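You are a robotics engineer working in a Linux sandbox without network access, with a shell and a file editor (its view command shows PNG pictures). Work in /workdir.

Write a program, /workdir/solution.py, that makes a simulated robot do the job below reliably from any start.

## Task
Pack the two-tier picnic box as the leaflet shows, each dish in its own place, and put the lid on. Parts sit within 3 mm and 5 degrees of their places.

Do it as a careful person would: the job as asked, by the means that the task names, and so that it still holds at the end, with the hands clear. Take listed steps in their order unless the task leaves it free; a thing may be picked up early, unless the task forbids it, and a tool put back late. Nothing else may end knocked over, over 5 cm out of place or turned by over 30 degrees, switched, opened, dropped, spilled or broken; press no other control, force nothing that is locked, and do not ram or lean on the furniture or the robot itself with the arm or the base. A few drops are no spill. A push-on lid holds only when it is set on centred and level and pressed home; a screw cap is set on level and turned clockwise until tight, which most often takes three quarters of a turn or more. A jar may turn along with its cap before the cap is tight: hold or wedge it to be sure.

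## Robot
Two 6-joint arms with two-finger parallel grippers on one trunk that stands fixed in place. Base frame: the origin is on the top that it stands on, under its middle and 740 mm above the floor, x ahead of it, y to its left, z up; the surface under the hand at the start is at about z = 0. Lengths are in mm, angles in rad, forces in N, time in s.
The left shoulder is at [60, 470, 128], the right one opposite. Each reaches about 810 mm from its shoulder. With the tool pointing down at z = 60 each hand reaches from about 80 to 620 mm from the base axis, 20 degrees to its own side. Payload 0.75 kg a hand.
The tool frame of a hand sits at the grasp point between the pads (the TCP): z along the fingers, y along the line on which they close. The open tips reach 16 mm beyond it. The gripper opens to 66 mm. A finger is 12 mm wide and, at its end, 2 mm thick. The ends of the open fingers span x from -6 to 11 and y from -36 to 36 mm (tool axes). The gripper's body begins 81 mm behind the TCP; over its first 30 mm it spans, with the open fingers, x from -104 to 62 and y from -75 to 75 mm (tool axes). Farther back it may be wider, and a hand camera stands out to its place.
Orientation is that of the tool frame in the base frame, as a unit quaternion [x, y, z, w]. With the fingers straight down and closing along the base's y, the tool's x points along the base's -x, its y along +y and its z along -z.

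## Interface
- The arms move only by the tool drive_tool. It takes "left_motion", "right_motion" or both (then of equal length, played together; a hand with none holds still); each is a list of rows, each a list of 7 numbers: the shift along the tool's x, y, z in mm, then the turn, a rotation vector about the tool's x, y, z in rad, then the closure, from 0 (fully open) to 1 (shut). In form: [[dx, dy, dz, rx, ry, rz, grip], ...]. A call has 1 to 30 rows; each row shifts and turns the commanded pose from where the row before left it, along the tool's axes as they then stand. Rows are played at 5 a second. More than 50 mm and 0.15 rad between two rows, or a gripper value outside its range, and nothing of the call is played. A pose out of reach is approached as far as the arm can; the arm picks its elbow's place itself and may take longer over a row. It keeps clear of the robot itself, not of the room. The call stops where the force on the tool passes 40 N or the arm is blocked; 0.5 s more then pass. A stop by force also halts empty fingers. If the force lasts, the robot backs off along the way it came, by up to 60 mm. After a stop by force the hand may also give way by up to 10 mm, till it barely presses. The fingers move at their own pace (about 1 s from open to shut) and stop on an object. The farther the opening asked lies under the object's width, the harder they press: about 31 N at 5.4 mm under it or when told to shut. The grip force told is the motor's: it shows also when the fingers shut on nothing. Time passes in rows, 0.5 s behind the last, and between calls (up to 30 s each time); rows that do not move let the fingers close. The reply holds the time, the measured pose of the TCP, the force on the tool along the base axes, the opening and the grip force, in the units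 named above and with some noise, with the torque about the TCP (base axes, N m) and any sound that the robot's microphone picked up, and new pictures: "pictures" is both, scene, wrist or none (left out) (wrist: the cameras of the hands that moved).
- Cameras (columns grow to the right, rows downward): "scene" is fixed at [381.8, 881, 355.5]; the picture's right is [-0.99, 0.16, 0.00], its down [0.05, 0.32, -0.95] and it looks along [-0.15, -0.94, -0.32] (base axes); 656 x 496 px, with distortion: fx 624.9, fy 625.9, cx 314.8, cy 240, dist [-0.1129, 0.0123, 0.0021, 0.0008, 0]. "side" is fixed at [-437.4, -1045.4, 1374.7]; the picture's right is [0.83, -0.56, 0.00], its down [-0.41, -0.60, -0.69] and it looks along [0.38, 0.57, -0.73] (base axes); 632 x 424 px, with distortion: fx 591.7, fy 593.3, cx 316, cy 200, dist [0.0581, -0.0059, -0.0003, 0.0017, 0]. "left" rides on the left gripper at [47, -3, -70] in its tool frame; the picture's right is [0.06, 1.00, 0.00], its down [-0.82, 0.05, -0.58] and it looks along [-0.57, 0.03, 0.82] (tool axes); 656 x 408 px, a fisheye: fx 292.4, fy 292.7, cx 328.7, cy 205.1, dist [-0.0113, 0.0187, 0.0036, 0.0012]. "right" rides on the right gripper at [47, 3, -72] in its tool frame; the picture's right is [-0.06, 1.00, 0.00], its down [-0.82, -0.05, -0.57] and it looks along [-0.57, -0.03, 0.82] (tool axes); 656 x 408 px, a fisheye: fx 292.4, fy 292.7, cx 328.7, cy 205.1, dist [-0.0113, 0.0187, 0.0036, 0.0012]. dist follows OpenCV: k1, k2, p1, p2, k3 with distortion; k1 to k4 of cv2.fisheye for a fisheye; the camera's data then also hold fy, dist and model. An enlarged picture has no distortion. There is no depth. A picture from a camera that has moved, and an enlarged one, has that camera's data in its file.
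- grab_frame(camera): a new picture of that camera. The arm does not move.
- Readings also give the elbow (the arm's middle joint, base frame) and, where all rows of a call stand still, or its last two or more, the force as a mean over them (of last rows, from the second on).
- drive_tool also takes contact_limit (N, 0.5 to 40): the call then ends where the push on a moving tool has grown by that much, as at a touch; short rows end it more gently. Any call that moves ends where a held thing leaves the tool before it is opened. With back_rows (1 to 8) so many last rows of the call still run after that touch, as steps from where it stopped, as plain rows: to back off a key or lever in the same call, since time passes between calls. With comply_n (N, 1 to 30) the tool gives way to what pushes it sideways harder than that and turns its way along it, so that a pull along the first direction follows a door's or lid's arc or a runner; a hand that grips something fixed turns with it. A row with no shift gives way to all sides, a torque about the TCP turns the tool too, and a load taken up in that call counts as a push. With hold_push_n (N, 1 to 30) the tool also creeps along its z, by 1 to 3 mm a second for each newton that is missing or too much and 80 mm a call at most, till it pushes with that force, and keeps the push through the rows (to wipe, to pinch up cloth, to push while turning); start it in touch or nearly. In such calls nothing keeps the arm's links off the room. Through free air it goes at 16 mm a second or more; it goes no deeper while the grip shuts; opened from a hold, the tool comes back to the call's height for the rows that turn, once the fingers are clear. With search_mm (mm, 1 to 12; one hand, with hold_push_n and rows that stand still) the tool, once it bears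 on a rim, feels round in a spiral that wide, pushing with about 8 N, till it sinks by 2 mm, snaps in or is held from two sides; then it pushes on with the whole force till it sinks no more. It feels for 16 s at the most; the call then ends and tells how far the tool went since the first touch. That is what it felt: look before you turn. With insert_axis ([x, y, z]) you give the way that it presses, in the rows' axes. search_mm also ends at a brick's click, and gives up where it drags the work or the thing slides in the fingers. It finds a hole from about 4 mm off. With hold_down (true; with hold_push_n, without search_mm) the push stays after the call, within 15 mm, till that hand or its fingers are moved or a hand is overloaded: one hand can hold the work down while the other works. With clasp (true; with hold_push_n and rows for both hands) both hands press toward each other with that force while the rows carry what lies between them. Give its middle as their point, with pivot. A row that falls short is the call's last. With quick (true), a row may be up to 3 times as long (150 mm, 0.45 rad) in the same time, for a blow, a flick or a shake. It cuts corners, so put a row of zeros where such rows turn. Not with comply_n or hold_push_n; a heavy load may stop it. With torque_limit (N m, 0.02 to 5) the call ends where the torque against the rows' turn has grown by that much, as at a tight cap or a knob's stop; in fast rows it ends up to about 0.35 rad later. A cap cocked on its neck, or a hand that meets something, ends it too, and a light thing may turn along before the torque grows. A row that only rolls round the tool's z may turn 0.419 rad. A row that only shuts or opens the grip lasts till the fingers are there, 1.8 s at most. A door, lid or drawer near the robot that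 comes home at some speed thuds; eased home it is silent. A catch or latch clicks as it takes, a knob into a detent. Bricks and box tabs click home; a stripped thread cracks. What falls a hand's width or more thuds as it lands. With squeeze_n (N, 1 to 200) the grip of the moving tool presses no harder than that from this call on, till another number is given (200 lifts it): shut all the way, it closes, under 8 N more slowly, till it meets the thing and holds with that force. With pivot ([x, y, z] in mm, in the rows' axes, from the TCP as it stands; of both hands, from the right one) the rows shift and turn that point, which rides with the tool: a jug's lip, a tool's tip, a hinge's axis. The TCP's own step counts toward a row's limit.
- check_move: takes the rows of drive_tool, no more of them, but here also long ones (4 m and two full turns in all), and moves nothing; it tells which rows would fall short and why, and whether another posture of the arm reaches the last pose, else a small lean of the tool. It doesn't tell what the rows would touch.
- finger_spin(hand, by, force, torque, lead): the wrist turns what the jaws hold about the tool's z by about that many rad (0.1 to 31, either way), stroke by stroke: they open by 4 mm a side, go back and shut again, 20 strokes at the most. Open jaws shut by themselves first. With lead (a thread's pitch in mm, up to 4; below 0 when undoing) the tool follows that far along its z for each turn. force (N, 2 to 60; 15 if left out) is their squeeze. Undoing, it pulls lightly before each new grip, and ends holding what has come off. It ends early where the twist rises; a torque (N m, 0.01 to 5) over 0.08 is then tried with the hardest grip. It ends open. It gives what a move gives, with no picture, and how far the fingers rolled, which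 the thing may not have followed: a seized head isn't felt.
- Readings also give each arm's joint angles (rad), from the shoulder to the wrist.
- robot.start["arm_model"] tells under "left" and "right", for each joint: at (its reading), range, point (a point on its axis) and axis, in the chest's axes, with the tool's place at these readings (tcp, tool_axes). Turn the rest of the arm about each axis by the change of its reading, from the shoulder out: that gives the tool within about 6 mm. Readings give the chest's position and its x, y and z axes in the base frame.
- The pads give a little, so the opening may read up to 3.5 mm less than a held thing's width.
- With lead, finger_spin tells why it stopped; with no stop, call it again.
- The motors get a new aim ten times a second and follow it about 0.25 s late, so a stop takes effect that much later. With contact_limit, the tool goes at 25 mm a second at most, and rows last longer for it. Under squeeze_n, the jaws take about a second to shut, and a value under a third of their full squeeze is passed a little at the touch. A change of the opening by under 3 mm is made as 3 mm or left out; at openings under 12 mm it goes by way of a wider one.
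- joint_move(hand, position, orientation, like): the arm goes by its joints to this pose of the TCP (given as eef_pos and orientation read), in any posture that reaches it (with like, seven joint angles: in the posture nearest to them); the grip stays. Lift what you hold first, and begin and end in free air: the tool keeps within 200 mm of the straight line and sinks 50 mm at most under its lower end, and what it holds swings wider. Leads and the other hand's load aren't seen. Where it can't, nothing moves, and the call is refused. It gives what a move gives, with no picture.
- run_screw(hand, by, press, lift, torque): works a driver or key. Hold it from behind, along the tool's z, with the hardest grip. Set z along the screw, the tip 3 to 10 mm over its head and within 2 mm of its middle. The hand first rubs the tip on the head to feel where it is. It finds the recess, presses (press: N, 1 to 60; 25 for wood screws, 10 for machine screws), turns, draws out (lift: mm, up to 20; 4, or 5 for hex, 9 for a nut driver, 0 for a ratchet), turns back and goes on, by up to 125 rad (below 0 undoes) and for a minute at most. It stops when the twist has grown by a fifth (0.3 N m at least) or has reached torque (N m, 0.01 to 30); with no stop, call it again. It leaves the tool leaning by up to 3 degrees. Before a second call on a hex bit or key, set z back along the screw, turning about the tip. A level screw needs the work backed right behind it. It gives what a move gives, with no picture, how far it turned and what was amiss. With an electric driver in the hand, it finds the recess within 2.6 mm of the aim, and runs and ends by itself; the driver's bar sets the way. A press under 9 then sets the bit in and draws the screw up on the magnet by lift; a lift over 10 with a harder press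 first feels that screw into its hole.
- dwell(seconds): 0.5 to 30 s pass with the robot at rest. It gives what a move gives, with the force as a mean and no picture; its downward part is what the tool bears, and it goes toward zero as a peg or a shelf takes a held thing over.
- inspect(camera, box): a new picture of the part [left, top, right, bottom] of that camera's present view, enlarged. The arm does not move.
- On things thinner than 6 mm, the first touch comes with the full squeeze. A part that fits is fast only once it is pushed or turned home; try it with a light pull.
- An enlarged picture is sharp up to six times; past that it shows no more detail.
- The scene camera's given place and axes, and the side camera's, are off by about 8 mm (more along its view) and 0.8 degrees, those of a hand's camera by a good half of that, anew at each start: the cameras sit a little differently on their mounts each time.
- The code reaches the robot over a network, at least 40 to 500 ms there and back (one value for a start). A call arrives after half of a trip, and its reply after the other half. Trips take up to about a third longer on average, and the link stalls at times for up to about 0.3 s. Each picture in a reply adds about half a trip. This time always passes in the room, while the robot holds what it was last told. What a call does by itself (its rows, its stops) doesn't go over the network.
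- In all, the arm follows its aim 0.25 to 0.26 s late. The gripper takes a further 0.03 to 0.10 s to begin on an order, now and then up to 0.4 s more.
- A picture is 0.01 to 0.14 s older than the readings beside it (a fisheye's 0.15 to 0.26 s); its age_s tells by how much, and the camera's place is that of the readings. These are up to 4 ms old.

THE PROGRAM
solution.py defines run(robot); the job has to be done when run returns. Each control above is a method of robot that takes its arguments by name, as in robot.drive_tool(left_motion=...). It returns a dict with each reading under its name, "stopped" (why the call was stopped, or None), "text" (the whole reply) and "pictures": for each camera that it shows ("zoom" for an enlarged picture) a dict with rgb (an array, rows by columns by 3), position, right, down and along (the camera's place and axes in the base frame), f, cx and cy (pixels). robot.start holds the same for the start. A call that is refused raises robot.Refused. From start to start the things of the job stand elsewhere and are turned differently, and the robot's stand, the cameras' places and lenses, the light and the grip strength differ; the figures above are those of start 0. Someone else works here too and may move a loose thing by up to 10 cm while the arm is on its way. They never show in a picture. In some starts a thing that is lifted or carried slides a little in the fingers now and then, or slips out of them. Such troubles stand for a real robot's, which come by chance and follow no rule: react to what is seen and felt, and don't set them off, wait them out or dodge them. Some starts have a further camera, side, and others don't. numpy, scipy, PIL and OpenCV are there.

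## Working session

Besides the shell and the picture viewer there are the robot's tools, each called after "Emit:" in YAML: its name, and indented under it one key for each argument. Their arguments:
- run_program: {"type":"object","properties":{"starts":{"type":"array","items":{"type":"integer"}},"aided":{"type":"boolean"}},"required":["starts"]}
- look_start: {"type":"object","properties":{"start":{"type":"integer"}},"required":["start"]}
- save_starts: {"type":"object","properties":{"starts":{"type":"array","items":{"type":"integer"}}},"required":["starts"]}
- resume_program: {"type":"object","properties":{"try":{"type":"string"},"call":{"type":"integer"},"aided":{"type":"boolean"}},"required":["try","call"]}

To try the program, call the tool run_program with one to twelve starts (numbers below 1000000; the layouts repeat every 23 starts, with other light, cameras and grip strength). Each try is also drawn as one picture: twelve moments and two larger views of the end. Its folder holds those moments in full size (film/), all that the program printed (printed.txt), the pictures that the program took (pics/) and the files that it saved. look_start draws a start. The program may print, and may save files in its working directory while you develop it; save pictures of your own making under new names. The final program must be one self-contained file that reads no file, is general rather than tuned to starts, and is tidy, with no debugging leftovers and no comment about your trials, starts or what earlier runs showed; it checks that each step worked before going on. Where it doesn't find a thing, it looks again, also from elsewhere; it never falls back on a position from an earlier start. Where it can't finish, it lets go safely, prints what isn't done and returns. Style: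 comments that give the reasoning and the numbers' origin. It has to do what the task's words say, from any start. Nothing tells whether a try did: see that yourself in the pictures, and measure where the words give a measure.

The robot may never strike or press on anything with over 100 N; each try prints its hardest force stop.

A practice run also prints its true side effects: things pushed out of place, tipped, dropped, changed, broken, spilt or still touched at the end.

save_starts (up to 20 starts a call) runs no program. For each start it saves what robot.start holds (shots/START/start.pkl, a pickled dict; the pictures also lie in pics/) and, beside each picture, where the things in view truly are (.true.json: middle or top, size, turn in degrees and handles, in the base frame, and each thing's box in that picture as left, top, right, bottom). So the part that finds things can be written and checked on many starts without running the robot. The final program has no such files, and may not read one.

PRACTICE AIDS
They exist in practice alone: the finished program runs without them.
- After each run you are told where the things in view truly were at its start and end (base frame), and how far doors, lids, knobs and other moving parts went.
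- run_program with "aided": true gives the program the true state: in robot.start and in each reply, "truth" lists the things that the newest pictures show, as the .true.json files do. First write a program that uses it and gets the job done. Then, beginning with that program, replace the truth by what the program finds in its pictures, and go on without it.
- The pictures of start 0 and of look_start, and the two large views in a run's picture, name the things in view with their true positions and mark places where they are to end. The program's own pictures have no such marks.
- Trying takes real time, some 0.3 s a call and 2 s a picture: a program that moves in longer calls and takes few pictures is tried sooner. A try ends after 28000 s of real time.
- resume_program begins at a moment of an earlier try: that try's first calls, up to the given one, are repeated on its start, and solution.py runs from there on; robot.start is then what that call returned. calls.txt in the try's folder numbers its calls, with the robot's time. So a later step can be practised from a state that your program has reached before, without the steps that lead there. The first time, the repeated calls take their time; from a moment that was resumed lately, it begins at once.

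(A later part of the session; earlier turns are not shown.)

```bash
cd /workdir && cat src/60_calibrate.py src/70_plan.py src/90_run.py
```

```text
# ---------------------------------------------------------------------------
# Calibration
# ---------------------------------------------------------------------------

CAMERA_IN_TOOL = (47, 0, -72)


def aim_camera(target, heading, distance, dip, lean=0.0, cant=0.0):
    """The tool's pose that has the camera this far from the target, looking down by dip."""
    T = hand(heading, lean, cant)
    sight = np.array([np.cos(heading) * np.cos(dip), np.sin(heading) * np.cos(dip), -np.sin(dip)])
    return shift(*(np.array(target) - distance * sight - apply(T, CAMERA_IN_TOOL))) @ T


# Heading (toward the other arm), distance, dip, lean and cant of the views. The
# turns and leans are what tells the joints' errors apart.
CALIBRATION_VIEWS = [(0, 210, 62, 0, 0), (-25, 190, 58, 5, 15), (45, 170, 60, 0, -10),
                     (90, 200, 58, 15, 0), (130, 210, 58, 0, -15), (90, 170, 70, -8, 12),
                     (60, 250, 48, 25, 0), (30, 190, 72, -10, 10)]
# How far off the joints' zeros (rad) and the camera's mount (mm, rad) tend to be:
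# the 2 to 6 degrees by which the tool is misread come from the wrist.
CALIBRATION_DOUBT = np.array([0.02, 0.01, 0.01, 0.05, 0.05, 0.05, 4, 4, 7, 0.008, 0.008, 0.008])


def solve_calibration(arms, sightings):
    """Fit the arms' errors so that all sightings (arm, view, fit) show the tier in one place.

    Returns that place and how badly the sightings disagree, in standard deviations.
    """
    # Edges are found to about 0.3 pixels; 0.2 mm and 0.5 mrad stay unexplained in any case.
    floor = np.diag([0.2] * 3 + [5e-4] * 3) ** 2
    weights = [np.linalg.cholesky(inv(0.3 ** 2 * f.covariance + floor)).T for _, _, f in sightings]
    in_camera = [inv(view.pose) @ f.pose for _, view, f in sightings]

    def unpack(x):
        errors = x[3:].reshape(len(arms), -1) * CALIBRATION_DOUBT
        return flat(x[0], x[1], 0, x[2]), {arm: (e[:6], pose(e[6:9], e[9:])) for arm, e in zip(arms, errors)}

    def misses(x):
        tier, errors = unpack(x)
        return np.concatenate([x[3:]] + [
            weight @ twist(inv(arm.true_camera(view.q, view.stated, *errors[arm]) @ seen) @ tier)
            for (arm, view, _), weight, seen in zip(sightings, weights, in_camera)])

    first = sightings[0][2].pose
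    solution = least_squares(misses, np.r_[first[:2, 3], yaw_of(first), np.zeros(12 * len(arms))],
                             x_scale="jac")
    tier, errors = unpack(solution.x)
    for arm in arms:
        arm.offsets, arm.mount = errors[arm]
    return tier, solution.fun[12 * len(arms):].std()


def sight_tier(arm, centre):
    """Picture the empty black tier, at about this centre, from several sides; returns the sightings."""
    sightings = []
    for heading, distance, dip, lean, cant in CALIBRATION_VIEWS:
        T = aim_camera((*centre, BLACK.top), -arm.sign * heading * DEG, distance, dip * DEG,
                       lean * DEG, -arm.sign * cant * DEG)
        if arm.joints_for(T) is None:
            continue
        arm.move(T, rest=2)
        view = arm.look()
        for guess in search(view, BLACK, 0, centre, 140):
            found = fit([view], BLACK.edges, guess, ANYHOW, slack=15)
            if found.count > 70 and found.share > 0.85:
                sightings.append((arm, view, found))
                # Until it is calibrated, a camera misplaces things by up to 40 mm.
                if np.linalg.norm(found.pose[:2, 3] - centre) > 50:
                    centre = found.pose[:2, 3]
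    return sightings

# ---------------------------------------------------------------------------
# Choosing a grasp
# ---------------------------------------------------------------------------

# The robot's mast and the arms' feet, as columns in the base frame.
FOOT_PLATE = 115    # the radius of the plate on which an arm stands, a finger's breadth over the table
ROBOT_BODY = [(0, 0, 0, 0, 58, 45)] + [
    (60, side * 470, 0, 0, radius, top) for side in (-1, 1) for radius, top in ((FOOT_PLATE, 32), (75, 190))]
# The leaflet stands this far behind the box's middle and leans back by this much.
LEAFLET_BEHIND, LEAFLET_LEAN, LEAFLET_HALF_WIDTH = 150, 25 * DEG, 260


def hand_points(opening):
    """Points that outline the fingers and the gripper's body, in the tool's frame."""
    heights = np.r_[np.arange(16, -30, -2.5), np.arange(-30, -61, -6)]
    low, high, thick = (np.interp(-heights, -FINGER_SECTIONS[:, 0], FINGER_SECTIONS[:, k]) for k in (1, 2, 3))
    finger = [np.stack([x, side * (opening / 2 + y), heights], 1)
              for side in (-1, 1) for x in (low, (low + high) / 2, high) for y in (0 * thick, thick)]
    rail = [(x, y, -70) for x in (-25, 25) for y in np.linspace(-80, 80, 9)]
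    cameras = [(x, y, z) for x, z in ((62, -70), (-104, -81), (-125, -105), (-125, -155)) for y in (-25, 0, 25)]
    return np.vstack([*finger, rail, cameras])


def gaps_to(points, T, body):
    """How far these points are from the columns of a body that stands at T."""
    x, y, z = np.moveaxis(apply(inv(T), points), -1, 0)
    gaps = []
    for cx, cy, half_x, half_y, radius, top in body:
        dx, dy, dz = np.abs(x - cx) - half_x, np.abs(y - cy) - half_y, z - top
        beside = np.hypot(np.maximum(dx, 0), np.maximum(dy, 0)) + np.minimum(np.maximum(dx, dy), 0) - radius
        gaps.append(np.hypot(np.maximum(beside, 0), np.maximum(dz, 0)) + np.minimum(np.maximum(beside, dz), 0))
    return np.min(gaps, 0)


@dataclass
class Site:
    """Where a thing is taken from or put, and what stands round it as (kind, pose)."""
    pose: np.ndarray
    around: list
    lift: float         # how far the thing has to rise there to be clear of all that
    leaflet_x: float

    def clearances(self, tools, opening):
        """For each pose of the tool, the least gap to anything but the thing itself, and whether it will do.

        All obstacles are upright, so the way straight down to there is no tighter.
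        """
        points = np.array([apply(T, hand_points(opening)) for T in tools])
        leaflet = ((self.leaflet_x - points[..., 0]) * np.cos(LEAFLET_LEAN) + points[..., 2] * np.sin(LEAFLET_LEAN)
                   - 10)    # its place is known no better than this
        gaps = [np.maximum(leaflet, np.abs(points[..., 1]) - LEAFLET_HALF_WIDTH),
                gaps_to(points, np.eye(4), ROBOT_BODY)]
        near = [(kind, gaps_to(points, T, kind.body)) for kind, T in self.around
                if apart(T, self.pose) < kind.radius + 200]
        # If need be, a finger wedges in beside a dish and pushes that aside by a centimetre.
        firm = gaps + [gap + 10 * isinstance(kind, Dish) for kind, gap in near]
        return np.min(gaps + [gap for _, gap in near], (0, 2)), np.min(firm, (0, 2)) > -1

    def best_turn(self, arm, kind, grasp, wanted):
        """The cost, the thing's pose and the gap for the best way round to hold it here.

        wanted is the gap that counts as comfortable.
        """
        poses = [self.pose @ spin(turn) for turn in kind.turns]
        poses = [T for T in poses if abs(arm.roll(T @ grasp)) < 2.6
                 and arm.stretch(shift(z=self.lift) @ T @ grasp) < REACH - 4]
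        if not poses:
            return np.inf, None, None
        tools = [T @ grasp for T in poses]
        gaps, will_do = self.clearances(tools, kind.width)
        # A tight gap costs most; then a wrist rolled far, and an arm folded tight or stretched.
        costs = [12 * np.exp(-3 * gap / wanted) + (arm.roll(T) / 1.5) ** 2
                 + (max(260 - arm.stretch(T), 0) / 70) ** 2 + (max(arm.stretch(T) - 560, 0) / 30) ** 2
                 for T, gap in zip(tools, gaps)]
        for i in np.argsort(costs):
            if will_do[i] and arm.joints_for(tools[i]) is not None:
                return costs[i], poses[i], gaps[i]
        return np.inf, None, None


@dataclass
class Plan:
    cost: float
    grasp: np.ndarray       # the tool's pose in the thing's frame
    start: np.ndarray       # the thing's poses, turned so that the grasp suits them
    goal: np.ndarray
    openings: list          # of the fingers there
    lifts: list             # how far the thing has to rise there to be clear
    is_nudge: bool = False  # a dish that is nearly in its place is not lifted out


def plan_carry(arm, kind, start, goal):
    """The grasp that leaves the fingers most room at both sites."""
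    plans = []
    for spot in kind.spots:
        for lean in kind.leans:
            for depth in kind.depths:
                # The pads' middle line meets the spot halfway down the part that they hold.
                tips = shift(spot[0] + np.tan(lean) * abs(depth) / 2, spot[1], kind.top - depth)
                grasp = tips @ hand(0, lean) @ shift(-PAD_X, 0, -FINGER_SECTIONS[0, 0])
                costs, poses, gaps = zip(goal.best_turn(arm, kind, grasp, 6), start.best_turn(arm, kind, grasp, 12))
                if np.isfinite(sum(costs)):
                    # The fingers open by half of the room that they have.
                    openings = [kind.width + np.clip(gap, 4 if gap > -1 else 0, 18) for gap in gaps[::-1]]
                    # An upright, deep grasp near the thing's middle holds it best.
                    cost = sum(costs) + (lean / 0.35) ** 2 + 0.2 * (max(kind.depths) - depth) + 0.04 * abs(spot[0])
                    plans.append(Plan(cost, grasp, *poses[::-1], openings, [start.lift, goal.lift]))
                    plans[-1].dbg = (spot[0], round(lean / DEG), depth, np.round(gaps, 1))  #D
    for plan in sorted(plans, key=lambda plan: plan.cost):
        if not arm.meets_body(plan.start @ plan.grasp):
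            return plan
    raise Trouble(f"the {arm.side} arm has no grasp that takes it to its place")


# The leaflet's steps: each tier's contents and what then covers them. A thing has its
# x, y and turn in its tier's frame, in which x runs to the robot's right and y away from it.
LEAFLET = [([(LONG_GOLD, 0, 0, 0), (SHORT_GOLD, 0, 0, 90), (POTATO, -47.5, 37.5, 0), (CARROT, 47.5, 37.5, 0),
             (BLACK_BEAN, -47.5, -37.5, 0), (GREEN_BEAN, 47.5, -37.5, 0)], RED),
           ([(GREEN, 0, 0, 0), (BARREL, 58, -37.5, 90), (BARREL, 0, -37.5, 90), (BARREL, -58, -37.5, 90),
             (ROLL, 66, 37.5, 0), (ROLL, 22, 37.5, 0), (ROLL, -22, 37.5, 0), (ROLL, -66, 37.5, 0)], LID)]


def run(robot):
    packer = Packer(robot)
    packer.start0 = robot.start; PACKER[:] = [packer]  #D
    try:
        packer.calibrate()
        packer.take_stock()
        save_state(packer, "ready")  #D
        for contents, cover in LEAFLET:
            for kind, x, y, turn in contents:
                packer.pack(kind, flat(x, y, packer.tier.floor, turn * DEG))
            packer.check_dishes(cover)
            packer.pack(cover, shift(z=packer.tier.top - FOOT))
        print("The box is packed and its lid is on.")
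    except Trouble as trouble:
        print(f"Not done: {trouble}. Still to pack: {', '.join(kind.name for kind in packer.to_pack)}.")
    for arm in packer.arms:
        with suppress(Trouble):
            packer.park(arm)
```

```bash
cd /workdir && cat src/80_pack.py
```

```text
# ---------------------------------------------------------------------------
# Packing
# ---------------------------------------------------------------------------

BOX_AHEAD = (340, 0)    # about where the bottom tier stands, in front of the robot
# Where the hand cameras hover to survey the table, for each arm. The first
# ones cover where the things usually wait; the others are for looking again.
SURVEY = {"right": [(185, 0), (135, -280), (290, -340), (370, -260), (300, -470), (240, -140), (90, -110), (420, -380)],
          "left": [(360, 290), (150, 260), (240, 140), (410, 190), (350, 450), (70, 200)]}
# Heading (toward the other arm), distance, dip and lean of the views of a spot. The first is from
# straight above, with the fingers out of the way; the others are for looking again.
SURVEY_VIEWS = [(0, 340, 90, -15), (50, 270, 75, -5), (-30, 270, 70, 0)]
# Further to the right in the box than this, the left arm cannot get its fingers down.
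LEFT_ARM_UP_TO = 40


class Packer:
    """What is known of the table, and the steps of the job."""

    def __init__(self, robot):
        self.arms = self.left, self.right = Arm(robot, "left"), Arm(robot, "right")
        self.kinds = {self.left: [BARREL, ROLL, LID],
                      self.right: [LONG_GOLD, SHORT_GOLD, GREEN, POTATO, CARROT, BLACK_BEAN, GREEN_BEAN, RED]}
        self.tier, self.box = BLACK, flat(*BOX_AHEAD, 0, -np.pi / 2)     # the top tier and its pose
        self.first_box = self.box       # where the bottom tier stood before it was touched
        self.packed = []    # (kind, pose in the top tier's frame)
        self.loose = []     # (kind, pose), as last seen
        self.top = BLACK.top
        self.to_pack = [kind for kinds in self.kinds.values() for kind in kinds for _ in range(kind.number)]

    def other(self, arm):
        return self.left if arm is self.right else self.right

    @property
    def rim(self):
        return self.box[2, 3] + self.tier.top

    @property
    def safe_height(self):
        """Where an empty hand clears everything, by 25 mm."""
        return max(self.top, RED.top) + 16 + 25

    def in_box(self, T):
        return np.all(np.abs(apply(inv(self.box), T[:3, 3])[:2]) < np.array(INNER) / 2)

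    def park_pose(self, arm):
        return shift(230, arm.sign * 400, 280) @ hand(0)

    def park(self, arm):
        if apart(arm.tool, self.park_pose(arm)) > 40:
            arm.travel(self.park_pose(arm), self.safe_height)

    # -- looking --------------------------------------------------------------

    def calibrate(self):
        """Find the bottom tier and, by it, the errors of both arms."""
        for arm in self.arms:
            arm.synchronise(self.park_pose(arm))
        for _ in range(3):
            sightings = []
            for arm in self.arms:
                sightings.append(sight_tier(arm, self.box[:2, 3]))
                self.park(arm)
            if any(sightings):
                self.box, disagreement = solve_calibration(self.arms, sum(sightings, []))
                note("calibrated", twist(self.box)[[0, 1, 5]], round(disagreement, 2), [len(s) for s in sightings])  #D
                # Four views leave an arm's twelve errors doubly determined.
                if min(map(len, sightings)) >= 4 and disagreement < 2.5:
                    self.first_box = self.box
                    return
        raise Trouble("the black tier is not to be seen well enough")

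    def take_stock(self):
        """Note where the things wait; each is an obstacle while another is taken."""
        for arm in self.arms:
            self.look_for(arm, self.kinds[arm])
        for kind, T in self.loose: note("  seen", kind.name, against_truth(self, kind, T))  #D

    def look_for(self, arm, kinds, first=()):
        """Survey the table, beginning with the given spots, until no thing of these kinds is missing."""
        for sight, spot in [*product(SURVEY_VIEWS, first), *product(SURVEY_VIEWS, SURVEY[arm.side])]:
            if any(map(self.missing, kinds)):
                self.park(self.other(arm))
                with suppress(Trouble):     # some views are out of reach
                    self.survey(arm, kinds, spot, *sight)

    def survey(self, arm, kinds, spot, heading, distance, dip, lean):
        """Note the things of these kinds that show on the table round a spot."""
        T = aim_camera((*spot, 0), -arm.sign * heading * DEG, distance, dip * DEG, lean * DEG)
        arm.travel(arm.within_reach(raised(T, self.safe_height)), self.safe_height)
        view = arm.look()
        if np.all(arm.gains == 1):
            arm.gains = view.grey_gains()
            view = arm.look()
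        view.cover(apply(self.box, self.tier.corners()))
        for kind in filter(self.missing, kinds):
            if kind is SHORT_GOLD and self.missing(LONG_GOLD):
                continue    # a part of the long divider would pass for it
            fits = find(view, kind, kind.level, np.add(spot, (30, 0)), 220, count=kind.number + 2)
            for found in sorted(fits, key=lambda found: -found.share):
                if self.missing(kind) and all(apart(found.pose, T) > 30 for _, T in self.loose):
                    self.loose.append((kind, found.pose))

    def missing(self, kind):
        return self.to_pack.count(kind) > sum(k is kind for k, _ in self.loose)

    def forget(self, kind, T):
        self.loose = [(k, S) for k, S in self.loose if k is not kind or (kind.number > 1 and apart(S, T) > 25)]

    def remember(self, kind, T):
        self.forget(kind, T)
        self.loose.append((kind, T))

    def refit_box(self, view):
        """The top tier's pose as this view has it."""
        found = fit([view], self.tier.edges, self.box, (3, 3, 1, 0.004, 0.004, 0.02))
        note("    box", found.count, round(found.share, 2), off(self.box, found.pose))  #D
        if found.count < 20 or found.share < 0.5:
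            raise Trouble(f"the {self.tier.name} is not where it was")
        return found.pose

    def sight(self, arm, kind, guess):
        """The pose of a thing that should be below the open hand, at about the guess."""
        view = arm.look()
        if self.in_box(guess) and not kind.is_cover:
            self.box = self.refit_box(view)
            self.tier.hide_in(view, self.box)
        found = kind.locate(view, guess)
        if found is None:
            raise Trouble("it is not where it was")
        note("    sight", found.count, round(found.share, 2), against_truth(self, kind, found.pose))  #D
        return found.pose

    def look_into_box(self, arm):
        """A view of the box from above, in which it is found again even if someone has moved it."""
        self.park(self.other(arm))
        T = aim_camera((*self.box[:2, 3], self.rim), -arm.sign * 55 * DEG, 225, 62 * DEG)
        arm.travel(arm.within_reach(T), self.safe_height)
        view = arm.look()
        for found in find(view, self.tier, self.box[2, 3], self.box[:2, 3], 120, count=1):
            note("    box from above", found.count, round(found.share, 2), off(self.box, self.tier.like(found.pose, self.box)))  #D
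            if apart(found.pose, self.box) > 20:
                self.first_box = self.tier.like(levelled(found.pose, 0), self.box)
            self.box = self.tier.like(found.pose, self.box)
        return view

    def is_stray(self, kind, T):
        """Whether a thing has room at T in the box; if not, walls or packed things have passed for it."""
        core = apply(T, kind.corners()[::2] * 0.6)
        return (all(self.in_box(shift(*point)) for point in core)
                and all(gaps_to(core, self.box @ S, k.body).min() > 0 for k, S in self.packed))

    def seek(self, arm, kind, place, last):
        """The pose of an unpacked thing of this kind; last, if given, is where one was lost from sight."""
        if last is not None:
            self.forget(kind, last)
            view = self.look_into_box(arm)
            for found in find(view, kind, (self.box @ place)[2, 3], self.box[:2, 3], 90, count=8):
                if self.is_stray(kind, found.pose):
                    return found.pose
        self.look_for(arm, [kind], [] if last is None else [last[:2, 3] - (30, 0)])
        known = [T for k, T in self.loose if k is kind]
        if not known:
            raise Trouble("it is not to be seen")
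        return min(known, key=lambda T: apart(T, self.box))

    # -- taking and leaving -----------------------------------------------------

    def site(self, kind, T):
        around = [(self.tier, self.box)] + [(k, self.box @ S) for k, S in self.packed]
        around += [(k, S) for k, S in self.loose if k is not kind or apart(S, T) > 25]
        lift = self.rim + 10 - T[2, 3] if self.in_box(T) else 40
        return Site(T, around, lift, self.first_box[0, 3] + LEAFLET_BEHIND)

    def choose(self, arm, kind, where, goal):
        """An arm and its plan for carrying a thing; the other arm steps in where this one cannot."""
        for each in arm, self.other(arm):
            with suppress(Trouble):
                return each, plan_carry(each, kind, self.site(kind, where), self.site(kind, goal))
        raise Trouble("neither arm has a grasp that takes it to its place")

    def approach(self, arm, kind, where, goal):
        """Bring an open hand over a thing, looking again until it is where the hand expects it."""
        for _ in range(3):
            arm, plan = self.choose(arm, kind, where, goal)
            self.park(self.other(arm))
            if arm.closure:
                arm.grip(66)
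            note("  plan", kind.name, arm.side[0].upper(), round(plan.cost, 1), plan.dbg, round(yaw_of(plan.start) / DEG), round(yaw_of(plan.goal) / DEG))  #D
            arm.travel(shift(z=plan.lifts[0]) @ plan.start @ plan.grasp, self.safe_height)
            where = self.sight(arm, kind, plan.start)
            if not self.in_box(where):
                self.forget(kind, plan.start)
                self.remember(kind, where)
            if apart(where, plan.start) < 6 and kind.angle_between(where, plan.start) < 6 * DEG:
                plan.start = where
                if isinstance(kind, Dish) and apart(where, goal) < 5 and kind.angle_between(where, goal) < 10 * DEG:
                    plan.goal, plan.openings[1], plan.is_nudge = kind.like(goal, where), plan.openings[0], True
                return arm, plan
        raise Trouble("it does not stay put")

    def take(self, arm, kind, plan):
        """Grasp the thing below the hand and lift it clear."""
        grasp = plan.start @ plan.grasp
        arm.grip(plan.openings[0])
        arm.settle(shift(z=plan.lifts[0]) @ grasp, 1.6, 6)
        arm.move(grasp, pace=8)
        arm.settle(grasp, 1.3, 1.6)
        note("    at grasp", np.round(arm.miss(grasp), 2))  #D
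        if max(arm.miss(grasp)) > 4:
            raise Trouble("the fingers met something on their way round it")
        arm.grip(0, kind.squeeze)
        note("    width", arm.width, arm.reply[arm.side + "_gripper_force"])  #D
        if not arm.holds(kind):
            raise Trouble("the fingers did not close on it")
        # The fingers centre the thing between them, but leave it as it stood otherwise.
        held = inv(arm.tool) @ plan.start
        held[1, 3] = inv(plan.grasp)[1, 3]
        arm.held, plan.grasp = held, inv(held)
        # The lid may lie with a corner under the arm's plate; it is drawn out before it rises.
        foot = arm.points[0] * (1, 1, 0)
        under = FOOT_PLATE + 5 - gaps_to(foot, plan.start, kind.body)
        if kind is LID and under > 0:
            plan.start = shift(*(1.3 * under * unit(plan.start[:3, 3] - foot))) @ plan.start
            self.put(arm, shift(z=1) @ plan.start, pace=4, free=False)
        arm.move(shift(z=4 if plan.is_nudge else plan.lifts[0]) @ arm.tool, pace=8)

    def carry_height(self, kind):
        """Where a held thing clears everything, even if it has swung by 0.4 rad in the fingers."""
        return max(self.top, RED.top) + 6 + 0.4 * kind.corners()[:, 0].max()

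    def bring(self, arm, kind, T):
        """Carry the held thing to the pose T, over everything in between."""
        below = arm.tool[2, 3] - (arm.tool @ arm.held)[2, 3]
        arm.travel(T @ inv(arm.held), self.carry_height(kind) + below, pace=25)

    def put(self, arm, *poses, **options):
        """Move the held thing along straight lines through these poses."""
        arm.move(*(T @ inv(arm.held) for T in poses), **options)

    def let_go(self, arm, opening, lift):
        """Open the fingers, draw them straight up, and open them fully."""
        arm.grip(opening)
        arm.held = None
        arm.move(arm.within_reach(shift(z=lift) @ arm.tool), pace=8)
        arm.grip(66)

    def back_off(self, arm, kind, plan):
        """Free the hand after a trouble; returns where to look for the thing."""
        last = plan.start
        if arm.held is not None:
            try:
                if arm.still_holds(kind):
                    # The hand goes back to where it took it, which also undoes a swing.
                    arm.held = inv(plan.grasp)
                    self.bring(arm, kind, shift(z=plan.lifts[0]) @ plan.start)
                    self.aim(arm, kind, shift(z=plan.lifts[0]) @ plan.start)
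                    self.put(arm, shift(z=-1.5) @ plan.start, pace=5, free=False)
            except Trouble:
                # There is no way back: it goes straight down, until a touch stops the arm.
                with suppress(Trouble):
                    if arm.still_holds(kind):
                        self.put(arm, levelled(arm.tool @ arm.held, 0), pace=5, free=False, contact_limit=6)
            last = arm.tool @ arm.held
        self.let_go(arm, max(arm.width + 2, min(plan.openings)), max(self.safe_height - arm.tool[2, 3], 0))
        return last

    # -- dishes -----------------------------------------------------------------

    def set_dish(self, arm, kind, plan):
        """Set the held dish down; returns where it is seen to stand."""
        place, lift = inv(self.box) @ plan.goal, plan.lifts[1]
        if not plan.is_nudge:
            self.bring(arm, kind, shift(z=lift) @ plan.goal)
        if not arm.holds(kind):
            raise Trouble("it has left the fingers")
        view = arm.look()
        # The fingers hide nothing of what is between them.
        found = fit([view.uncovered()], kind.held_edges, arm.tool @ arm.held, kind.play)
        note("    in hand", found.count, round(found.share, 2), off(arm.tool @ arm.held, found.pose), against_truth(self, kind, found.pose))  #D
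        arm.held = inv(arm.tool) @ found.pose
        view.cover(apply(found.pose, kind.corners()))
        self.box = self.refit_box(view)
        goal = self.box @ place @ inv(arm.held)
        if not plan.is_nudge:
            arm.settle(shift(z=lift) @ goal, 1.6, 5)
        arm.move(shift(z=3) @ goal, pace=6)
        arm.settle(shift(z=3) @ goal, 1, 2)
        arm.move(shift(z=-1.5) @ goal, pace=2, free=False)
        note("    down", off(self.box @ place, arm.tool @ arm.held))  #D
        self.let_go(arm, plan.openings[1], lift)
        return self.sight(arm, kind, self.box @ place)

    # -- parts that fit closely ---------------------------------------------------

    def post(self, eye, kind):
        """Set the idle hand's camera where it sees the box past the other hand, and measure the box.

        The camera then stays still, so its errors drop out of what it tells of a part against the box.
        """
        heading = -(110 if kind.is_cover else 45) * eye.sign
        # With this lean the box shows above the camera's own fingers.
        T = aim_camera((*self.box[:2, 3], self.rim + 10), heading * DEG, 330, 42 * DEG, 36 * DEG)
        if apart(eye.tool, T) > 20:
            eye.travel(T, self.safe_height)
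        self.box = self.refit_box(self.close_view(eye))

    def close_view(self, eye, above=70):
        """An enlarged picture of the box's rim and of what is up to so far above it."""
        corners = apply(self.box, self.tier.corners())[1::2]
        view = eye.look_closely(np.vstack([corners - (0, 0, 15), corners + (0, 0, above)]))
        self.other(eye).hide_in(view)
        return view

    def watch(self, arm, kind):
        """Have the other hand's camera tell how the part lies in the fingers; returns its pose."""
        guess = arm.tool @ arm.held
        view = self.close_view(self.other(arm), max(guess[2, 3] + kind.top + 15 - self.rim, 70))
        found = fit([view], kind.edges, guess, kind.play, slack=8)
        if found.share < 0.75:
            # It may have swung about the line on which the fingers close.
            swung = [arm.tool @ pose(turn=(0, swing * DEG, 0)) @ arm.held for swing in (-24, -16, -8, 8, 16, 24)]
            found = max([found] + [fit([view], kind.edges, T, kind.play, slack=8) for T in swung],
                        key=lambda found: found.count)
        note("    watch", found.count, round(found.share, 2), "vs guess", off(guess, found.pose), "in box", off(self.box, found.pose), against_truth(self, kind, found.pose))  #D
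        if found.count < 30 or found.share < 0.4 or kind.angle_between(found.pose, guess) > 14 * DEG:
            raise Trouble("it does not lie in the fingers as it should")
        arm.held = inv(arm.tool) @ found.pose
        return found.pose

    def aim(self, arm, kind, T, pace=4):
        """Move the held part to T, and correct that until all its corners are there."""
        self.put(arm, T, pace=pace)
        arm.settle(T @ inv(arm.held), 1.4, 2, apply(arm.held, kind.corners()[::2]))

    def enter_divider(self, arm, kind, place):
        """Lower the held divider into its slots; returns whether it went home."""
        at_rim = shift(z=self.tier.top - self.tier.floor) @ place
        self.bring(arm, kind, raised(self.box @ place, self.carry_height(kind)))
        self.post(self.other(arm), kind)
        self.watch(arm, kind)
        self.put(arm, shift(z=14) @ self.box @ at_rim, pace=10)
        self.watch(arm, kind)
        # It is only 1 mm shorter than the room for it. So its far end dips in
        # first, 4 mm short of the wall, and slides up to that; then the near end fits.
        at_rim, slope = self.box @ at_rim, pose(turn=(0, 12 / kind.length, 0))
        self.aim(arm, kind, at_rim @ shift(x=-4, z=10) @ slope)
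        self.aim(arm, kind, at_rim @ shift(x=-4, z=1) @ slope)
        self.put(arm, at_rim @ shift(x=1.2, z=1) @ slope, at_rim @ shift(x=1.2, z=-7), pace=1.5, free=False)
        if kind.highest_corner(self.watch(arm, kind), at_rim) > -2:
            return False
        # If an end rubs, it swings and wedges. Short strokes show that before much force builds up.
        for height in (28, 17, 7, -3):
            self.put(arm, shift(z=height) @ self.box @ place, pace=3, free=False)
            note("    down", off(self.box @ place, arm.tool @ arm.held), arm.reply[arm.side + "_wrist_force"])  #D
            if kind.highest_corner(arm.tool @ arm.held, self.box @ place) > height + 6.5:
                return False
        if kind is SHORT_GOLD:
            # The empty tier is light and has given way to the dividers; it is drawn back.
            self.aim(arm, kind, self.first_box @ place)
        return True

    def enter_cover(self, arm, kind, place):
        """Lower the red tier or the lid into the rim below; returns whether it went home."""
        # It waits to one side while the box is measured, since it hides the rim afterwards.
        self.bring(arm, kind, shift(y=arm.sign * 140) @ raised(self.box @ place, self.carry_height(kind)))
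        self.post(self.other(arm), kind)
        goal = self.box @ place
        for T in raised(goal, self.carry_height(kind)), shift(z=FOOT + 12) @ goal:
            self.put(arm, T, pace=20)
            self.watch(arm, kind)
        # Its foot has a chamfer of 2 mm, which guides it from there.
        self.aim(arm, kind, shift(z=FOOT + 4) @ goal)
        for radius in (0, 1.5, 1.5):    # should a side stick on the chamfer, a small circle rubs it in
            circling = [spin(angle)[:3, 0] * radius for angle in np.arange(5) * 90 * DEG if radius]
            self.put(arm, *(shift(x, y, -3) @ goal for x, y, _ in circling + [(0, 0, 0)]), pace=2, free=False)
            note("    down", off(goal, arm.tool @ arm.held), arm.reply[arm.side + "_wrist_force"])  #D
            if kind.highest_corner(self.watch(arm, kind), goal) < FOOT - 2:
                return True
        return False

    def set_part(self, arm, kind, plan):
        """Seat the held divider, tier or lid; returns where it is seen to lie."""
        place = inv(self.box) @ plan.goal
        enter = self.enter_cover if kind.is_cover else self.enter_divider
        if not any(enter(arm, kind, place) for _ in range(5)):
            raise Trouble("it does not go home")
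        guess = arm.tool @ arm.held
        self.let_go(arm, kind.width + 10, 60)
        views, doubt = [self.close_view(self.other(arm))], kind.play
        if not kind.is_cover:
            # From the side alone its height cannot be told from its distance, so both
            # cameras look. Lengthwise the walls leave it no choice.
            views.append(arm.look())
            self.box = self.refit_box(views[0])
            views[1].pose = self.box @ inv(self.refit_box(views[1])) @ views[1].pose
            guess, doubt = self.box @ place, (0.05, 3, 4, 0.02, 0.04, 0.02)
        found = fit(views, kind.edges, guess, doubt)
        note("    seen", found.count, round(found.share, 2), off(self.box @ place, found.pose), against_truth(self, kind, found.pose))  #D
        if found.count < 30 or found.share < 0.4:
            raise Trouble("it is not where it was put")
        return found.pose

    # -- the job --------------------------------------------------------------------

    def is_home(self, kind, T, place, tolerance):
        """Whether a thing at T is in its place; the tolerance is that of a dish, in mm."""
        goal = self.box @ place
        if isinstance(kind, Dish):
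            return apart(T, goal) < tolerance and kind.angle_between(T, goal) < 3 * DEG
        # A part that has gone down cannot be off sideways: the box has given way instead.
        return apart(T, goal) < 4 and kind.highest_corner(T, goal) < 3

    def move_to_place(self, arm, kind, place, where=None, slack=0.0):
        """Take a thing to its place in the top tier's frame, trying again after any trouble."""
        last = None
        # Of the 3 mm allowed, about 1 is left for what the cameras miss by.
        for tolerance in np.linspace(1.6, 2.6, 9) + slack:
            plan = None
            try:
                where = self.seek(arm, kind, place, last) if where is None else where
                arm, plan = self.approach(arm, kind, where, self.box @ place)
                if isinstance(kind, Dish) and self.is_home(kind, plan.start, place, tolerance):
                    return plan.start
                self.take(arm, kind, plan)
                self.forget(kind, plan.start)
                where = (self.set_dish if isinstance(kind, Dish) else self.set_part)(arm, kind, plan)
                note("  result", off(self.box @ place, kind.like(where, self.box @ place)))  #D
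                if self.is_home(kind, where, place, tolerance):
                    return where
            except Trouble as trouble:
                print(f"{kind.name}: {trouble}")
                note("  TROUBLE", trouble)  #D
                last, where = where if plan is None else self.back_off(arm, kind, plan), None
        raise Trouble(f"the {kind.name} is not in its place")

    def placer(self, kind, place):
        """The arm that can set this thing in this place."""
        return self.left if kind in self.kinds[self.left] and place[0, 3] < LEFT_ARM_UP_TO else self.right

    def pack(self, kind, place):
        """Pack one thing."""
        TAG[0] = kind.name  #D
        arm, where = self.placer(kind, place), None
        if kind not in self.kinds[arm]:
            # The other arm fetches it and leaves it in the middle of its row, which is still empty.
            where = self.move_to_place(self.other(arm), kind, shift(x=-place[0, 3]) @ place, slack=3)
        where = self.move_to_place(arm, kind, place, where)
        self.to_pack.remove(kind)
        self.packed.append((kind, place))
        if kind is RED:
            self.tier, self.packed = RED, []
            self.box = RED.like(levelled(where, BLACK.top - FOOT), self.box)
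        self.top = max(self.top, where[2, 3] + kind.corners()[:, 2].max())
        save_state(self, f"{kind.name} {self.to_pack.count(kind)}")  #D

    def check_dishes(self, cover):
        """Look at the dishes once more before the cover goes on, and put right any that was nudged."""
        TAG[0] = "check"  #D
        view = self.look_into_box(self.placer(cover, np.eye(4)))
        for kind, place in [entry for entry in self.packed if isinstance(entry[0], Dish)]:
            found = kind.locate(view, self.box @ place)
            note("  check", kind.name, found and (round(found.share, 2), off(self.box @ place, kind.like(found.pose, self.box @ place)), against_truth(self, kind, found.pose)))  #D
            if found is None or not self.is_home(kind, found.pose, place, 2.8):
                self.packed = [entry for entry in self.packed if entry[1] is not place]
                # The hand that would take it has a close look first.
                self.move_to_place(self.placer(kind, place), kind, place, found.pose if found else self.box @ place, 0.8)
                self.packed.append((kind, place))
```

```bash
cd /workdir && ls runs/ | tail -22; ls runs/031_start50 | head; cat dev/rec.py dev/e15.py dev/go.py dev/lib.py dev/show.py dev/sum.py dev/n.sh dev/c.py build.sh
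```

```text
028_start17
028_start21
028_start37
029_start15
029_start16
029_start17
029_start18
029_start19
029_start20
029_start22
029_start23
030_start17
031_start46
031_start47
031_start48
031_start49
031_start50
031_start51
031_start52
031_start53
031_start54
031_start63
calls.txt
film
film.png
log.pkl
notes.txt
pics
printed.txt
solution.py


import pickle, time, os, traceback
np.set_printoptions(suppress=True,linewidth=220,precision=1,legacy='1.25')
class Rec:
    """dev: logs calls"""
    def __init__(s,robot):
        s._r=robot;s.start=robot.start;s.Refused=robot.Refused;s.log=[];s.n=0
        s.note(robot.start);ROBOT[:]=[s]
    def note(s,r):
        s.last_truth=r.get('truth') or getattr(s,'last_truth',None)
    def __getattr__(s,name):
        def f(**k):
            r=getattr(s._r,name)(**k);s.n+=1;s.note(r)
            s.log.append((s.n,name,k,{a:b for a,b in r.items() if a not in('pictures','arm_model')}))
            return r
        return f
VIEWS=[];TAG=[''];ROBOT=[];NOTES=[]
def note(*a):
    line=f"[{ROBOT[0].n},v{len(VIEWS)-1}] "+' '.join(str(x) for x in a);NOTES.append(line)
    with open('notes.txt','a') as f: f.write(line+'\n')
def off(A,B):
    t=twist(inv(A)@B);return np.r_[t[:3],t[3:]/DEG].round(1)
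def true_pose(P,kind,T):
    best=None
    for t in ROBOT[0].last_truth or []:
        if t['name']==kind.name or(kind is LID and 'lid' in t['name']):
            G=P.first_box@inv(flat(340,0,0,-np.pi/2))@flat(*t['centre'][:2],t['centre'][2]-t['size'][2]/2 if kind is not BARREL else t['centre'][2]-15.5,(t['yaw']+(90 if kind is BARREL else 0))*DEG)
            if best is None or apart(G,T)<apart(best[0],T): best=(G,t)
    return best
def against_truth(P,kind,T):
    b=true_pose(P,kind,T)
    if b is None: return T[:3,3].round(0)
    return 'err'+str(np.r_[T[:3,3]-b[0][:3,3],0 if kind.is_round else wrap(yaw_of(T)-yaw_of(b[0]),np.pi)/DEG].round(1))+(f" tilt {b[1].get('tilt')}" if b[1].get('tilt') else '')
_view_of=Arm.view_of
def _logged_view_of(arm,picture):
    view=_view_of(arm,picture)
    if not hasattr(arm,'last_view'): return view
    p=dict(picture);p['rgb']=cv2.imencode('.png',p['rgb'])[1]
    view.index=len(VIEWS)
    VIEWS.append(dict(tag=TAG[0],side=arm.side,picture=p,pose=view.pose,q=view.q,stated=view.stated,tool=view.tool,width=arm.width,call=arm.robot.n,truth=arm.robot.last_truth,offsets=arm.offsets,mount=arm.mount,gains=arm.gains,held=arm.held,box=PACKER[0].box if PACKER else None))
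    return view
Arm.view_of=_logged_view_of
PACKER=[];STATES={};BLANK=None
def snap(arm,tag,box=None):
    TAG[0]=tag
    return arm.view_of(arm.robot.grab_frame(camera=arm.side)['pictures'][arm.side] if box is None else arm.robot.inspect(camera=arm.side,box=[int(b) for b in box])['pictures']['zoom'])
def zoom(arm,tag,point,half):
    v=snap(arm,tag+'/wide');u=v.pixels(point);u=np.clip(u,half,[655-half,407-half])
    return snap(arm,tag,[u[0]-half,u[1]-half,u[0]+half,u[1]+half])
ALLK={k.name:k for k in(BLACK,RED,LONG_GOLD,SHORT_GOLD,GREEN,POTATO,CARROT,BLACK_BEAN,GREEN_BEAN,ROLL,BARREL,LID)}
def save_state(P,label):
    enc=lambda L:[(k.name,T) for k,T in L]
    STATES[label]=dict(n=ROBOT[0].n,start={**P.start0,'pictures':{s:{**P.start0['pictures'][s],'rgb':BLANK} for s in('left','right')}},arms={a.side:{k:v for k,v in a.__dict__.items() if k in('offsets','mount','gains','closure','held','direction','drift','command')} for a in(P.left,P.right)},
        packer={k:v for k,v in P.__dict__.items() if isinstance(v,(np.ndarray,float,int))},tier=P.tier.name,packed=enc(P.packed),loose=enc(P.loose),to_pack=[k.name for k in P.to_pack])
    STATES[label]=pickle.loads(pickle.dumps(STATES[label]));note('STATE',label,ROBOT[0].n)
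def load_state(robot,run,label):
    S=pickle.load(open(f'/workdir/runs/{run}/log.pkl','rb'))['states'][label];now=robot.start
    S['start'].setdefault('pictures',{s:dict(next(v['picture'] for v in pickle.load(open(f'/workdir/runs/{run}/log.pkl','rb'))['views'] if v['side']==s)) for s in('left','right')})
    for p in S['start']['pictures'].values(): p['rgb']=np.zeros((408,656,3),np.uint8)
    robot.start=S['start'];P=Packer(robot);P.start0=S['start'];robot.n=S['n']
    for a in(P.left,P.right):
        a.__dict__.update(S['arms'][a.side]);a.take_in(now);a.look()
    P.__dict__.update(S['packer']);P.tier=ALLK[S['tier']];P.packed=[(ALLK[k],T) for k,T in S['packed']];P.loose=[(ALLK[k],T) for k,T in S['loose']]
    P.to_pack=[ALLK[k] for k in S['to_pack']];PACKER[:]=[P];STATES['from']=S;return P
def new_packer(robot):
    P=Packer(robot);P.start0=robot.start;PACKER[:]=[P];return P
def dump(robot,**more):
    st={k:v for k,v in robot.start.items() if k!='pictures'}
    pickle.dump(dict(views=VIEWS,log=robot.log,start=st,states=STATES,**more),open('log.pkl','wb'))
real_run=run
def run(robot):
    robot=Rec(robot)
    try: body(robot)
    except Exception: note(traceback.format_exc());print(traceback.format_exc()[-600:])
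    finally: dump(robot)
def body(robot): real_run(robot)
def steps():
    for contents,cover in LEAFLET:
        for c in contents: yield c
        yield (cover,)
def go(P,first=0,last=99):
    for c in list(steps())[first:last]:
        k=c[0]
        if len(c)==1: P.check_dishes(k);P.pack(k,shift(z=P.tier.top-FOOT))
        else: P.pack(k,flat(c[1],c[2],P.tier.floor,c[3]*DEG))
import sys,glob,pickle
sys.path.insert(0,'/workdir');sys.path.insert(0,'/workdir/dev')
for f in sorted(glob.glob('/workdir/src/[1-9]*.py')): exec(compile(open(f).read(),f,'exec'))
from mont import mont
from plot import plot
np.set_printoptions(suppress=True,linewidth=220,precision=2)
class Fake:
    def __init__(s,start): s.start=start
def load(run):
    d=glob.glob(f'/workdir/runs/{run}/log.pkl') or glob.glob(f'/workdir/runs/{run}*/log.pkl');assert len(d)==1,d
    D=pickle.load(open(d[0],'rb'));D['arms']={s:Arm(Fake(D['start']),s) for s in('left','right')}
    return D
def pic(v):
    p=dict(v['picture']);p['rgb']=cv2.imdecode(p['rgb'],1);return p
def bgr(v): return pic(v)['rgb'][...,::-1].copy()
def mk(D,v):
    a=D['arms'][v['side']];a.q=v['q'];a.width=v['width'];a.offsets=v['offsets'];a.mount=v['mount'];a.gains=v.get('gains',a.gains);return a.view_of(pic(v))
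def tagged(D,tag): return [v for v in D['views'] if v['tag']==tag]
def dots(im,uv,col=(255,0,0),k=1,r=1):
    for u in np.reshape(uv,(-1,2)):
        if abs(u).max()<3000: cv2.circle(im,tuple(((u+.5)*k-.5).round().astype(int).tolist()),r,col,-1)
    return im

def dataset():
    for s in(0,1,2,3,5,6,7,9,10,11):
        D=load(f'014_start{s}');D['s']=s
        for v in tagged(D,'cal'): l=[u for u in D['views'] if u['side']==v['side']][-1];v['offsets']=l['offsets'];v['mount']=l['mount']
        for v in tagged(D,'survey')[1::3]: D['arms'][v['side']].gains=mk(D,v).grey_gains()
        w=mk(D,tagged(D,'cal')[0]);T=fit([w],BLACK.edges,flat(340,0,0,-np.pi/2),ON_A_LEVEL,15).pose
        D['off']=T@inv(flat(340,0,0,-np.pi/2));D['tier']=T
        yield D
def true_poses(D,truth,name=None):
    for t in truth:
        if name is None or name in t['name']:
            yield t['name'],D['off']@flat(*t['centre'][:2],t['foot_top_z'][0],(t['yaw']+(90 if 'barrel' in t['name'] else 0))*DEG)
def overlay(w,im,model,T,k=3,half=None,reach=3,centre=None):
    im=cv2.resize(im,None,fx=k,fy=k,interpolation=cv2.INTER_CUBIC);U=[]
    for e in model(apply(inv(T),w.pose[:3,3])):
        f,n,iv,ok=e.find(w,T,reach);u=w.pixels(apply(T,e.points));good=ok&(np.abs(((f-u)*n).sum(1))<1)
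        dots(im,u[good],(0,255,0),k);dots(im,u[~good&iv],(255,0,0),k);dots(im,f[ok&~good],(0,255,255),k);U.append(u)
    if half:
        c=(np.vstack(U).mean(0) if centre is None else np.array(centre))*k;im=cv2.getRectSubPix(im,tuple(int(2*h*k) for h in np.broadcast_to(half,2)),tuple(map(float,c)))
    return im

class _R:
    def rays(self, pixels):
        """The directions, in the base frame, in which these pixels look."""
        xy = (np.asarray(pixels, float) - self.centre) / self.focal
        depth = np.ones(xy.shape[:-1])
        if self.fisheye is not None:
            bent = np.linalg.norm(xy, axis=-1) + 1e-9
            theta = bent
            for _ in range(6):
                theta = bent / self._bend(theta)
            depth = bent / np.tan(theta)
        return unit(np.concatenate([xy, depth[..., None]], -1)) @ self.pose[:3, :3].T

    def on_level(self, pixels, z):
        """The points at height z that show at these pixels."""
        d = self.rays(pixels)
        return self.pose[:3, 3] + d * ((z - self.pose[2, 3]) / d[..., 2])[..., None]

View.rays=_R.rays;View.on_level=_R.on_level
def note(*a): print(*a)
def off(A,B):
    t=twist(inv(A)@B);return np.r_[t[:3],t[3:]/DEG].round(1)
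def load(run):
    d=glob.glob(f'/workdir/runs/{run}/log.pkl') or glob.glob(f'/workdir/runs/{run}*/log.pkl');assert len(d)==1,d
    D=pickle.load(open(d[0],'rb'))
    if 'arm_model' not in D['start']: D['start']=next(iter(D['states'].values()))['start']
    st=dict(D['start']);st['pictures']={s:pic(next(v for v in pickle.load(open('/workdir/runs/015_start2/log.pkl','rb'))['views'] if v['side']==s)) for s in('left','right')}
    D['arms']={s:Arm(Fake(st),s) for s in('left','right')}
    return D
def scores(view,kind,z,centre,half,count=3):
    """dev: search with scores"""
    got=[];orig=kind.pattern
    def pat(mean): r=orig(mean);got.append(np.nan_to_num(r));return r
    kind.pattern=pat;K=kind.least_score;kind.least_score=0.01
    try: G=search(view,kind,z,centre,half,count=count)
    finally: del kind.pattern;kind.least_score=K
    S=np.max(got,0);n=S.shape[0]//2
    return [(round(float(S[int(round((g[0,3]-centre[0])/2))+n,int(round((g[1,3]-centre[1])/2))+n]),2),g) for g in G]
exec(open('dev/lib.py').read())
D=load(sys.argv[1]);V=D['views'];ids=[int(i) for i in sys.argv[4:]]
ims=[cv2.putText(bgr(V[i]),str(i),(5,25),0,.8,(255,255,0),2) for i in ids]
mont(ims,int(sys.argv[2]),'v/a.png',float(sys.argv[3]))
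import sys,glob,re,pickle,numpy as np
def judge(T):
    g=lambda n:[t for t in T if n in t['name']]
    L,S=g('long gold')[0],g('short gold')[0];c=(np.array(L['centre'][:2])+S['centre'][:2])/2;a=np.radians(L['yaw']%180-180)
    out=f"box {c} {np.degrees(a):.0f};";worst=0
    def err(t,x,y,z,c,a):
        e=np.array(t['centre'])-(c[0]+x*np.cos(a)-y*np.sin(a),c[1]+x*np.sin(a)+y*np.cos(a),z);return np.linalg.norm(e)
    E=[err(L,0,0,24,c,a),err(S,0,0,24,c,a)]+[err(g(n)[0],x,y,22,c,a) for n,x,y in(('potato',-47.5,37.5),('carrot',47.5,37.5),('black bean',-47.5,-37.5),('green bean',47.5,-37.5))]+[err(g('red')[0],0,0,75,c,a)]
    R=g('red')[0];c=R['centre'];a=np.radians(R['yaw']%180-180)
    E+=[err(g('green div')[0],0,0,76,c,a)]+[min(err(t,x,-37.5,72,c,a) for t in g('barrel')) for x in(58,0,-58)]+[min(err(t,x,37.5,71,c,a) for t in g('roll')) for x in(66,22,-22,-66)]+[err(g('lid')[0],0,0,119,c,a)]
    return out+' '.join(f'{e:.1f}' for e in E)+f" | barrel yaw {[int(t['yaw']) for t in g('barrel')]} tilts {[t['tilt'] for t in T if t.get('tilt')]}"
for d in sorted(glob.glob(f'runs/{sys.argv[1]}*')):
    print('==',d);out='';N=open(d+'/notes.txt').read().split('\n')
    for l in N:
        b=l.split('] ',1)[-1].strip()
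        if b.startswith('calibrated'): out+=re.sub(' +',' ',b)+'\n'
        if b.startswith('plan'): out+='p'
        if b.startswith('box') and 0: out+='.'
        if b.startswith('result'): v=[float(x) for x in re.findall(r'-?\d+\.?\d*',b)];out+=f'({v[0]:g},{v[1]:g},{v[2]:g})'
        if b.startswith('watch'): out+='w'
        if b.startswith('unsettled'): out+='u'
        if b.startswith('TROUBLE'): out+=f' !{l.split(",")[0][1:]}:{b[8:60]}! '
        if b.startswith('STATE') and 'ready' not in b: out+=' '+''.join(w[0] for w in b.split()[1:-2]).upper()+b.split()[-1]+'; '
    print(out[:1500])
    try:
        D=pickle.load(open(d+'/log.pkl','rb'));T={}
        for t in [x[3]['truth'] for x in D['log'] if x[3].get('truth')]:
            for n in {a['name'] for a in t}:
                same=[a for a in t if a['name']==n]
                if len(same)>=len(T.get(n,[])): T[n]=same
        if T: print(judge(sum(T.values(),[])))
    except Exception as e: print(repr(e))
    try:
        last={}
        for n,name,k,r in D['log']:
            for t in r.get('truth') or []:
                if t.get('tilt',0)>8 and abs(last.get(t['name'],0)-t['tilt'])>8: last[t['name']]=t['tilt'];print('  tilted',n,t['name'],t['centre'],t['tilt'])
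    except Exception as e: print(repr(e))
    C=[re.sub(r'np.float64|array| +(?=[ \]])|(?<=\[) +','',l.split('check ')[1]) for l in N if '  check' in l]
    E=np.array([[float(x) for x in re.findall(r'-?\d+\.?\d*',c.split('err')[1])][:2] for c in C if 'err' in c])
    if len(C): print('  check errs',np.hypot(*E.T).round(1),[c for c in C if 'None' in c])
#!/bin/sh
# n.sh run from to : notes between call numbers
awk -v a=$2 -v b=$3 '{split(substr($1,2),x,",");if(x[1]+0>=a&&x[1]+0<=b)print}' runs/$1/notes.txt | sed -E 's/ +/ /g;s/\[ /[/g;s/ \]/]/g;s/array//' | cut -c1-170
import sys,pickle,numpy as np
np.set_printoptions(suppress=True,precision=1,linewidth=200)
D=pickle.load(open(f'/workdir/runs/{sys.argv[1]}/log.pkl','rb'))
for n,name,k,r in D['log']:
    if int(sys.argv[2])<=n<=int(sys.argv[3]) and 'time' in r:
        s='left' if 'left_motion' in k or k.get('hand')=='left' or k.get('camera')=='left' else 'right'
        rows=k.get(s+'_motion');t=r['text'].split('time:')[0].strip()[:400]
        print(n,name,s,len(rows) if rows else '',round(r['time'],1),np.array(r[s+'_eef_pos']),'F',np.array(r[s+'_wrist_force']),'w',r[s+'_gripper_width'],r[s+'_gripper_force'],t if len(sys.argv)>4 or 'short' in t or r['stopped'] else '')
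#!/bin/sh
cd /workdir
cat src/[1-9]*.py "$@" > solution.py && python3 -m py_compile solution.py && wc -l solution.py
```

```bash
cd /workdir && grep -n "barrel" runs/031_start50/printed.txt | cut -c1-200 | head -40; echo; grep -n "TROUBLE" runs/031_start*/printed.txt | cut -c1-200
```

```text
1:rice barrel: the left arm was stopped: stopped in row 21 (left hand): the held thing left the tool; the commanded pose is now the measured one
```

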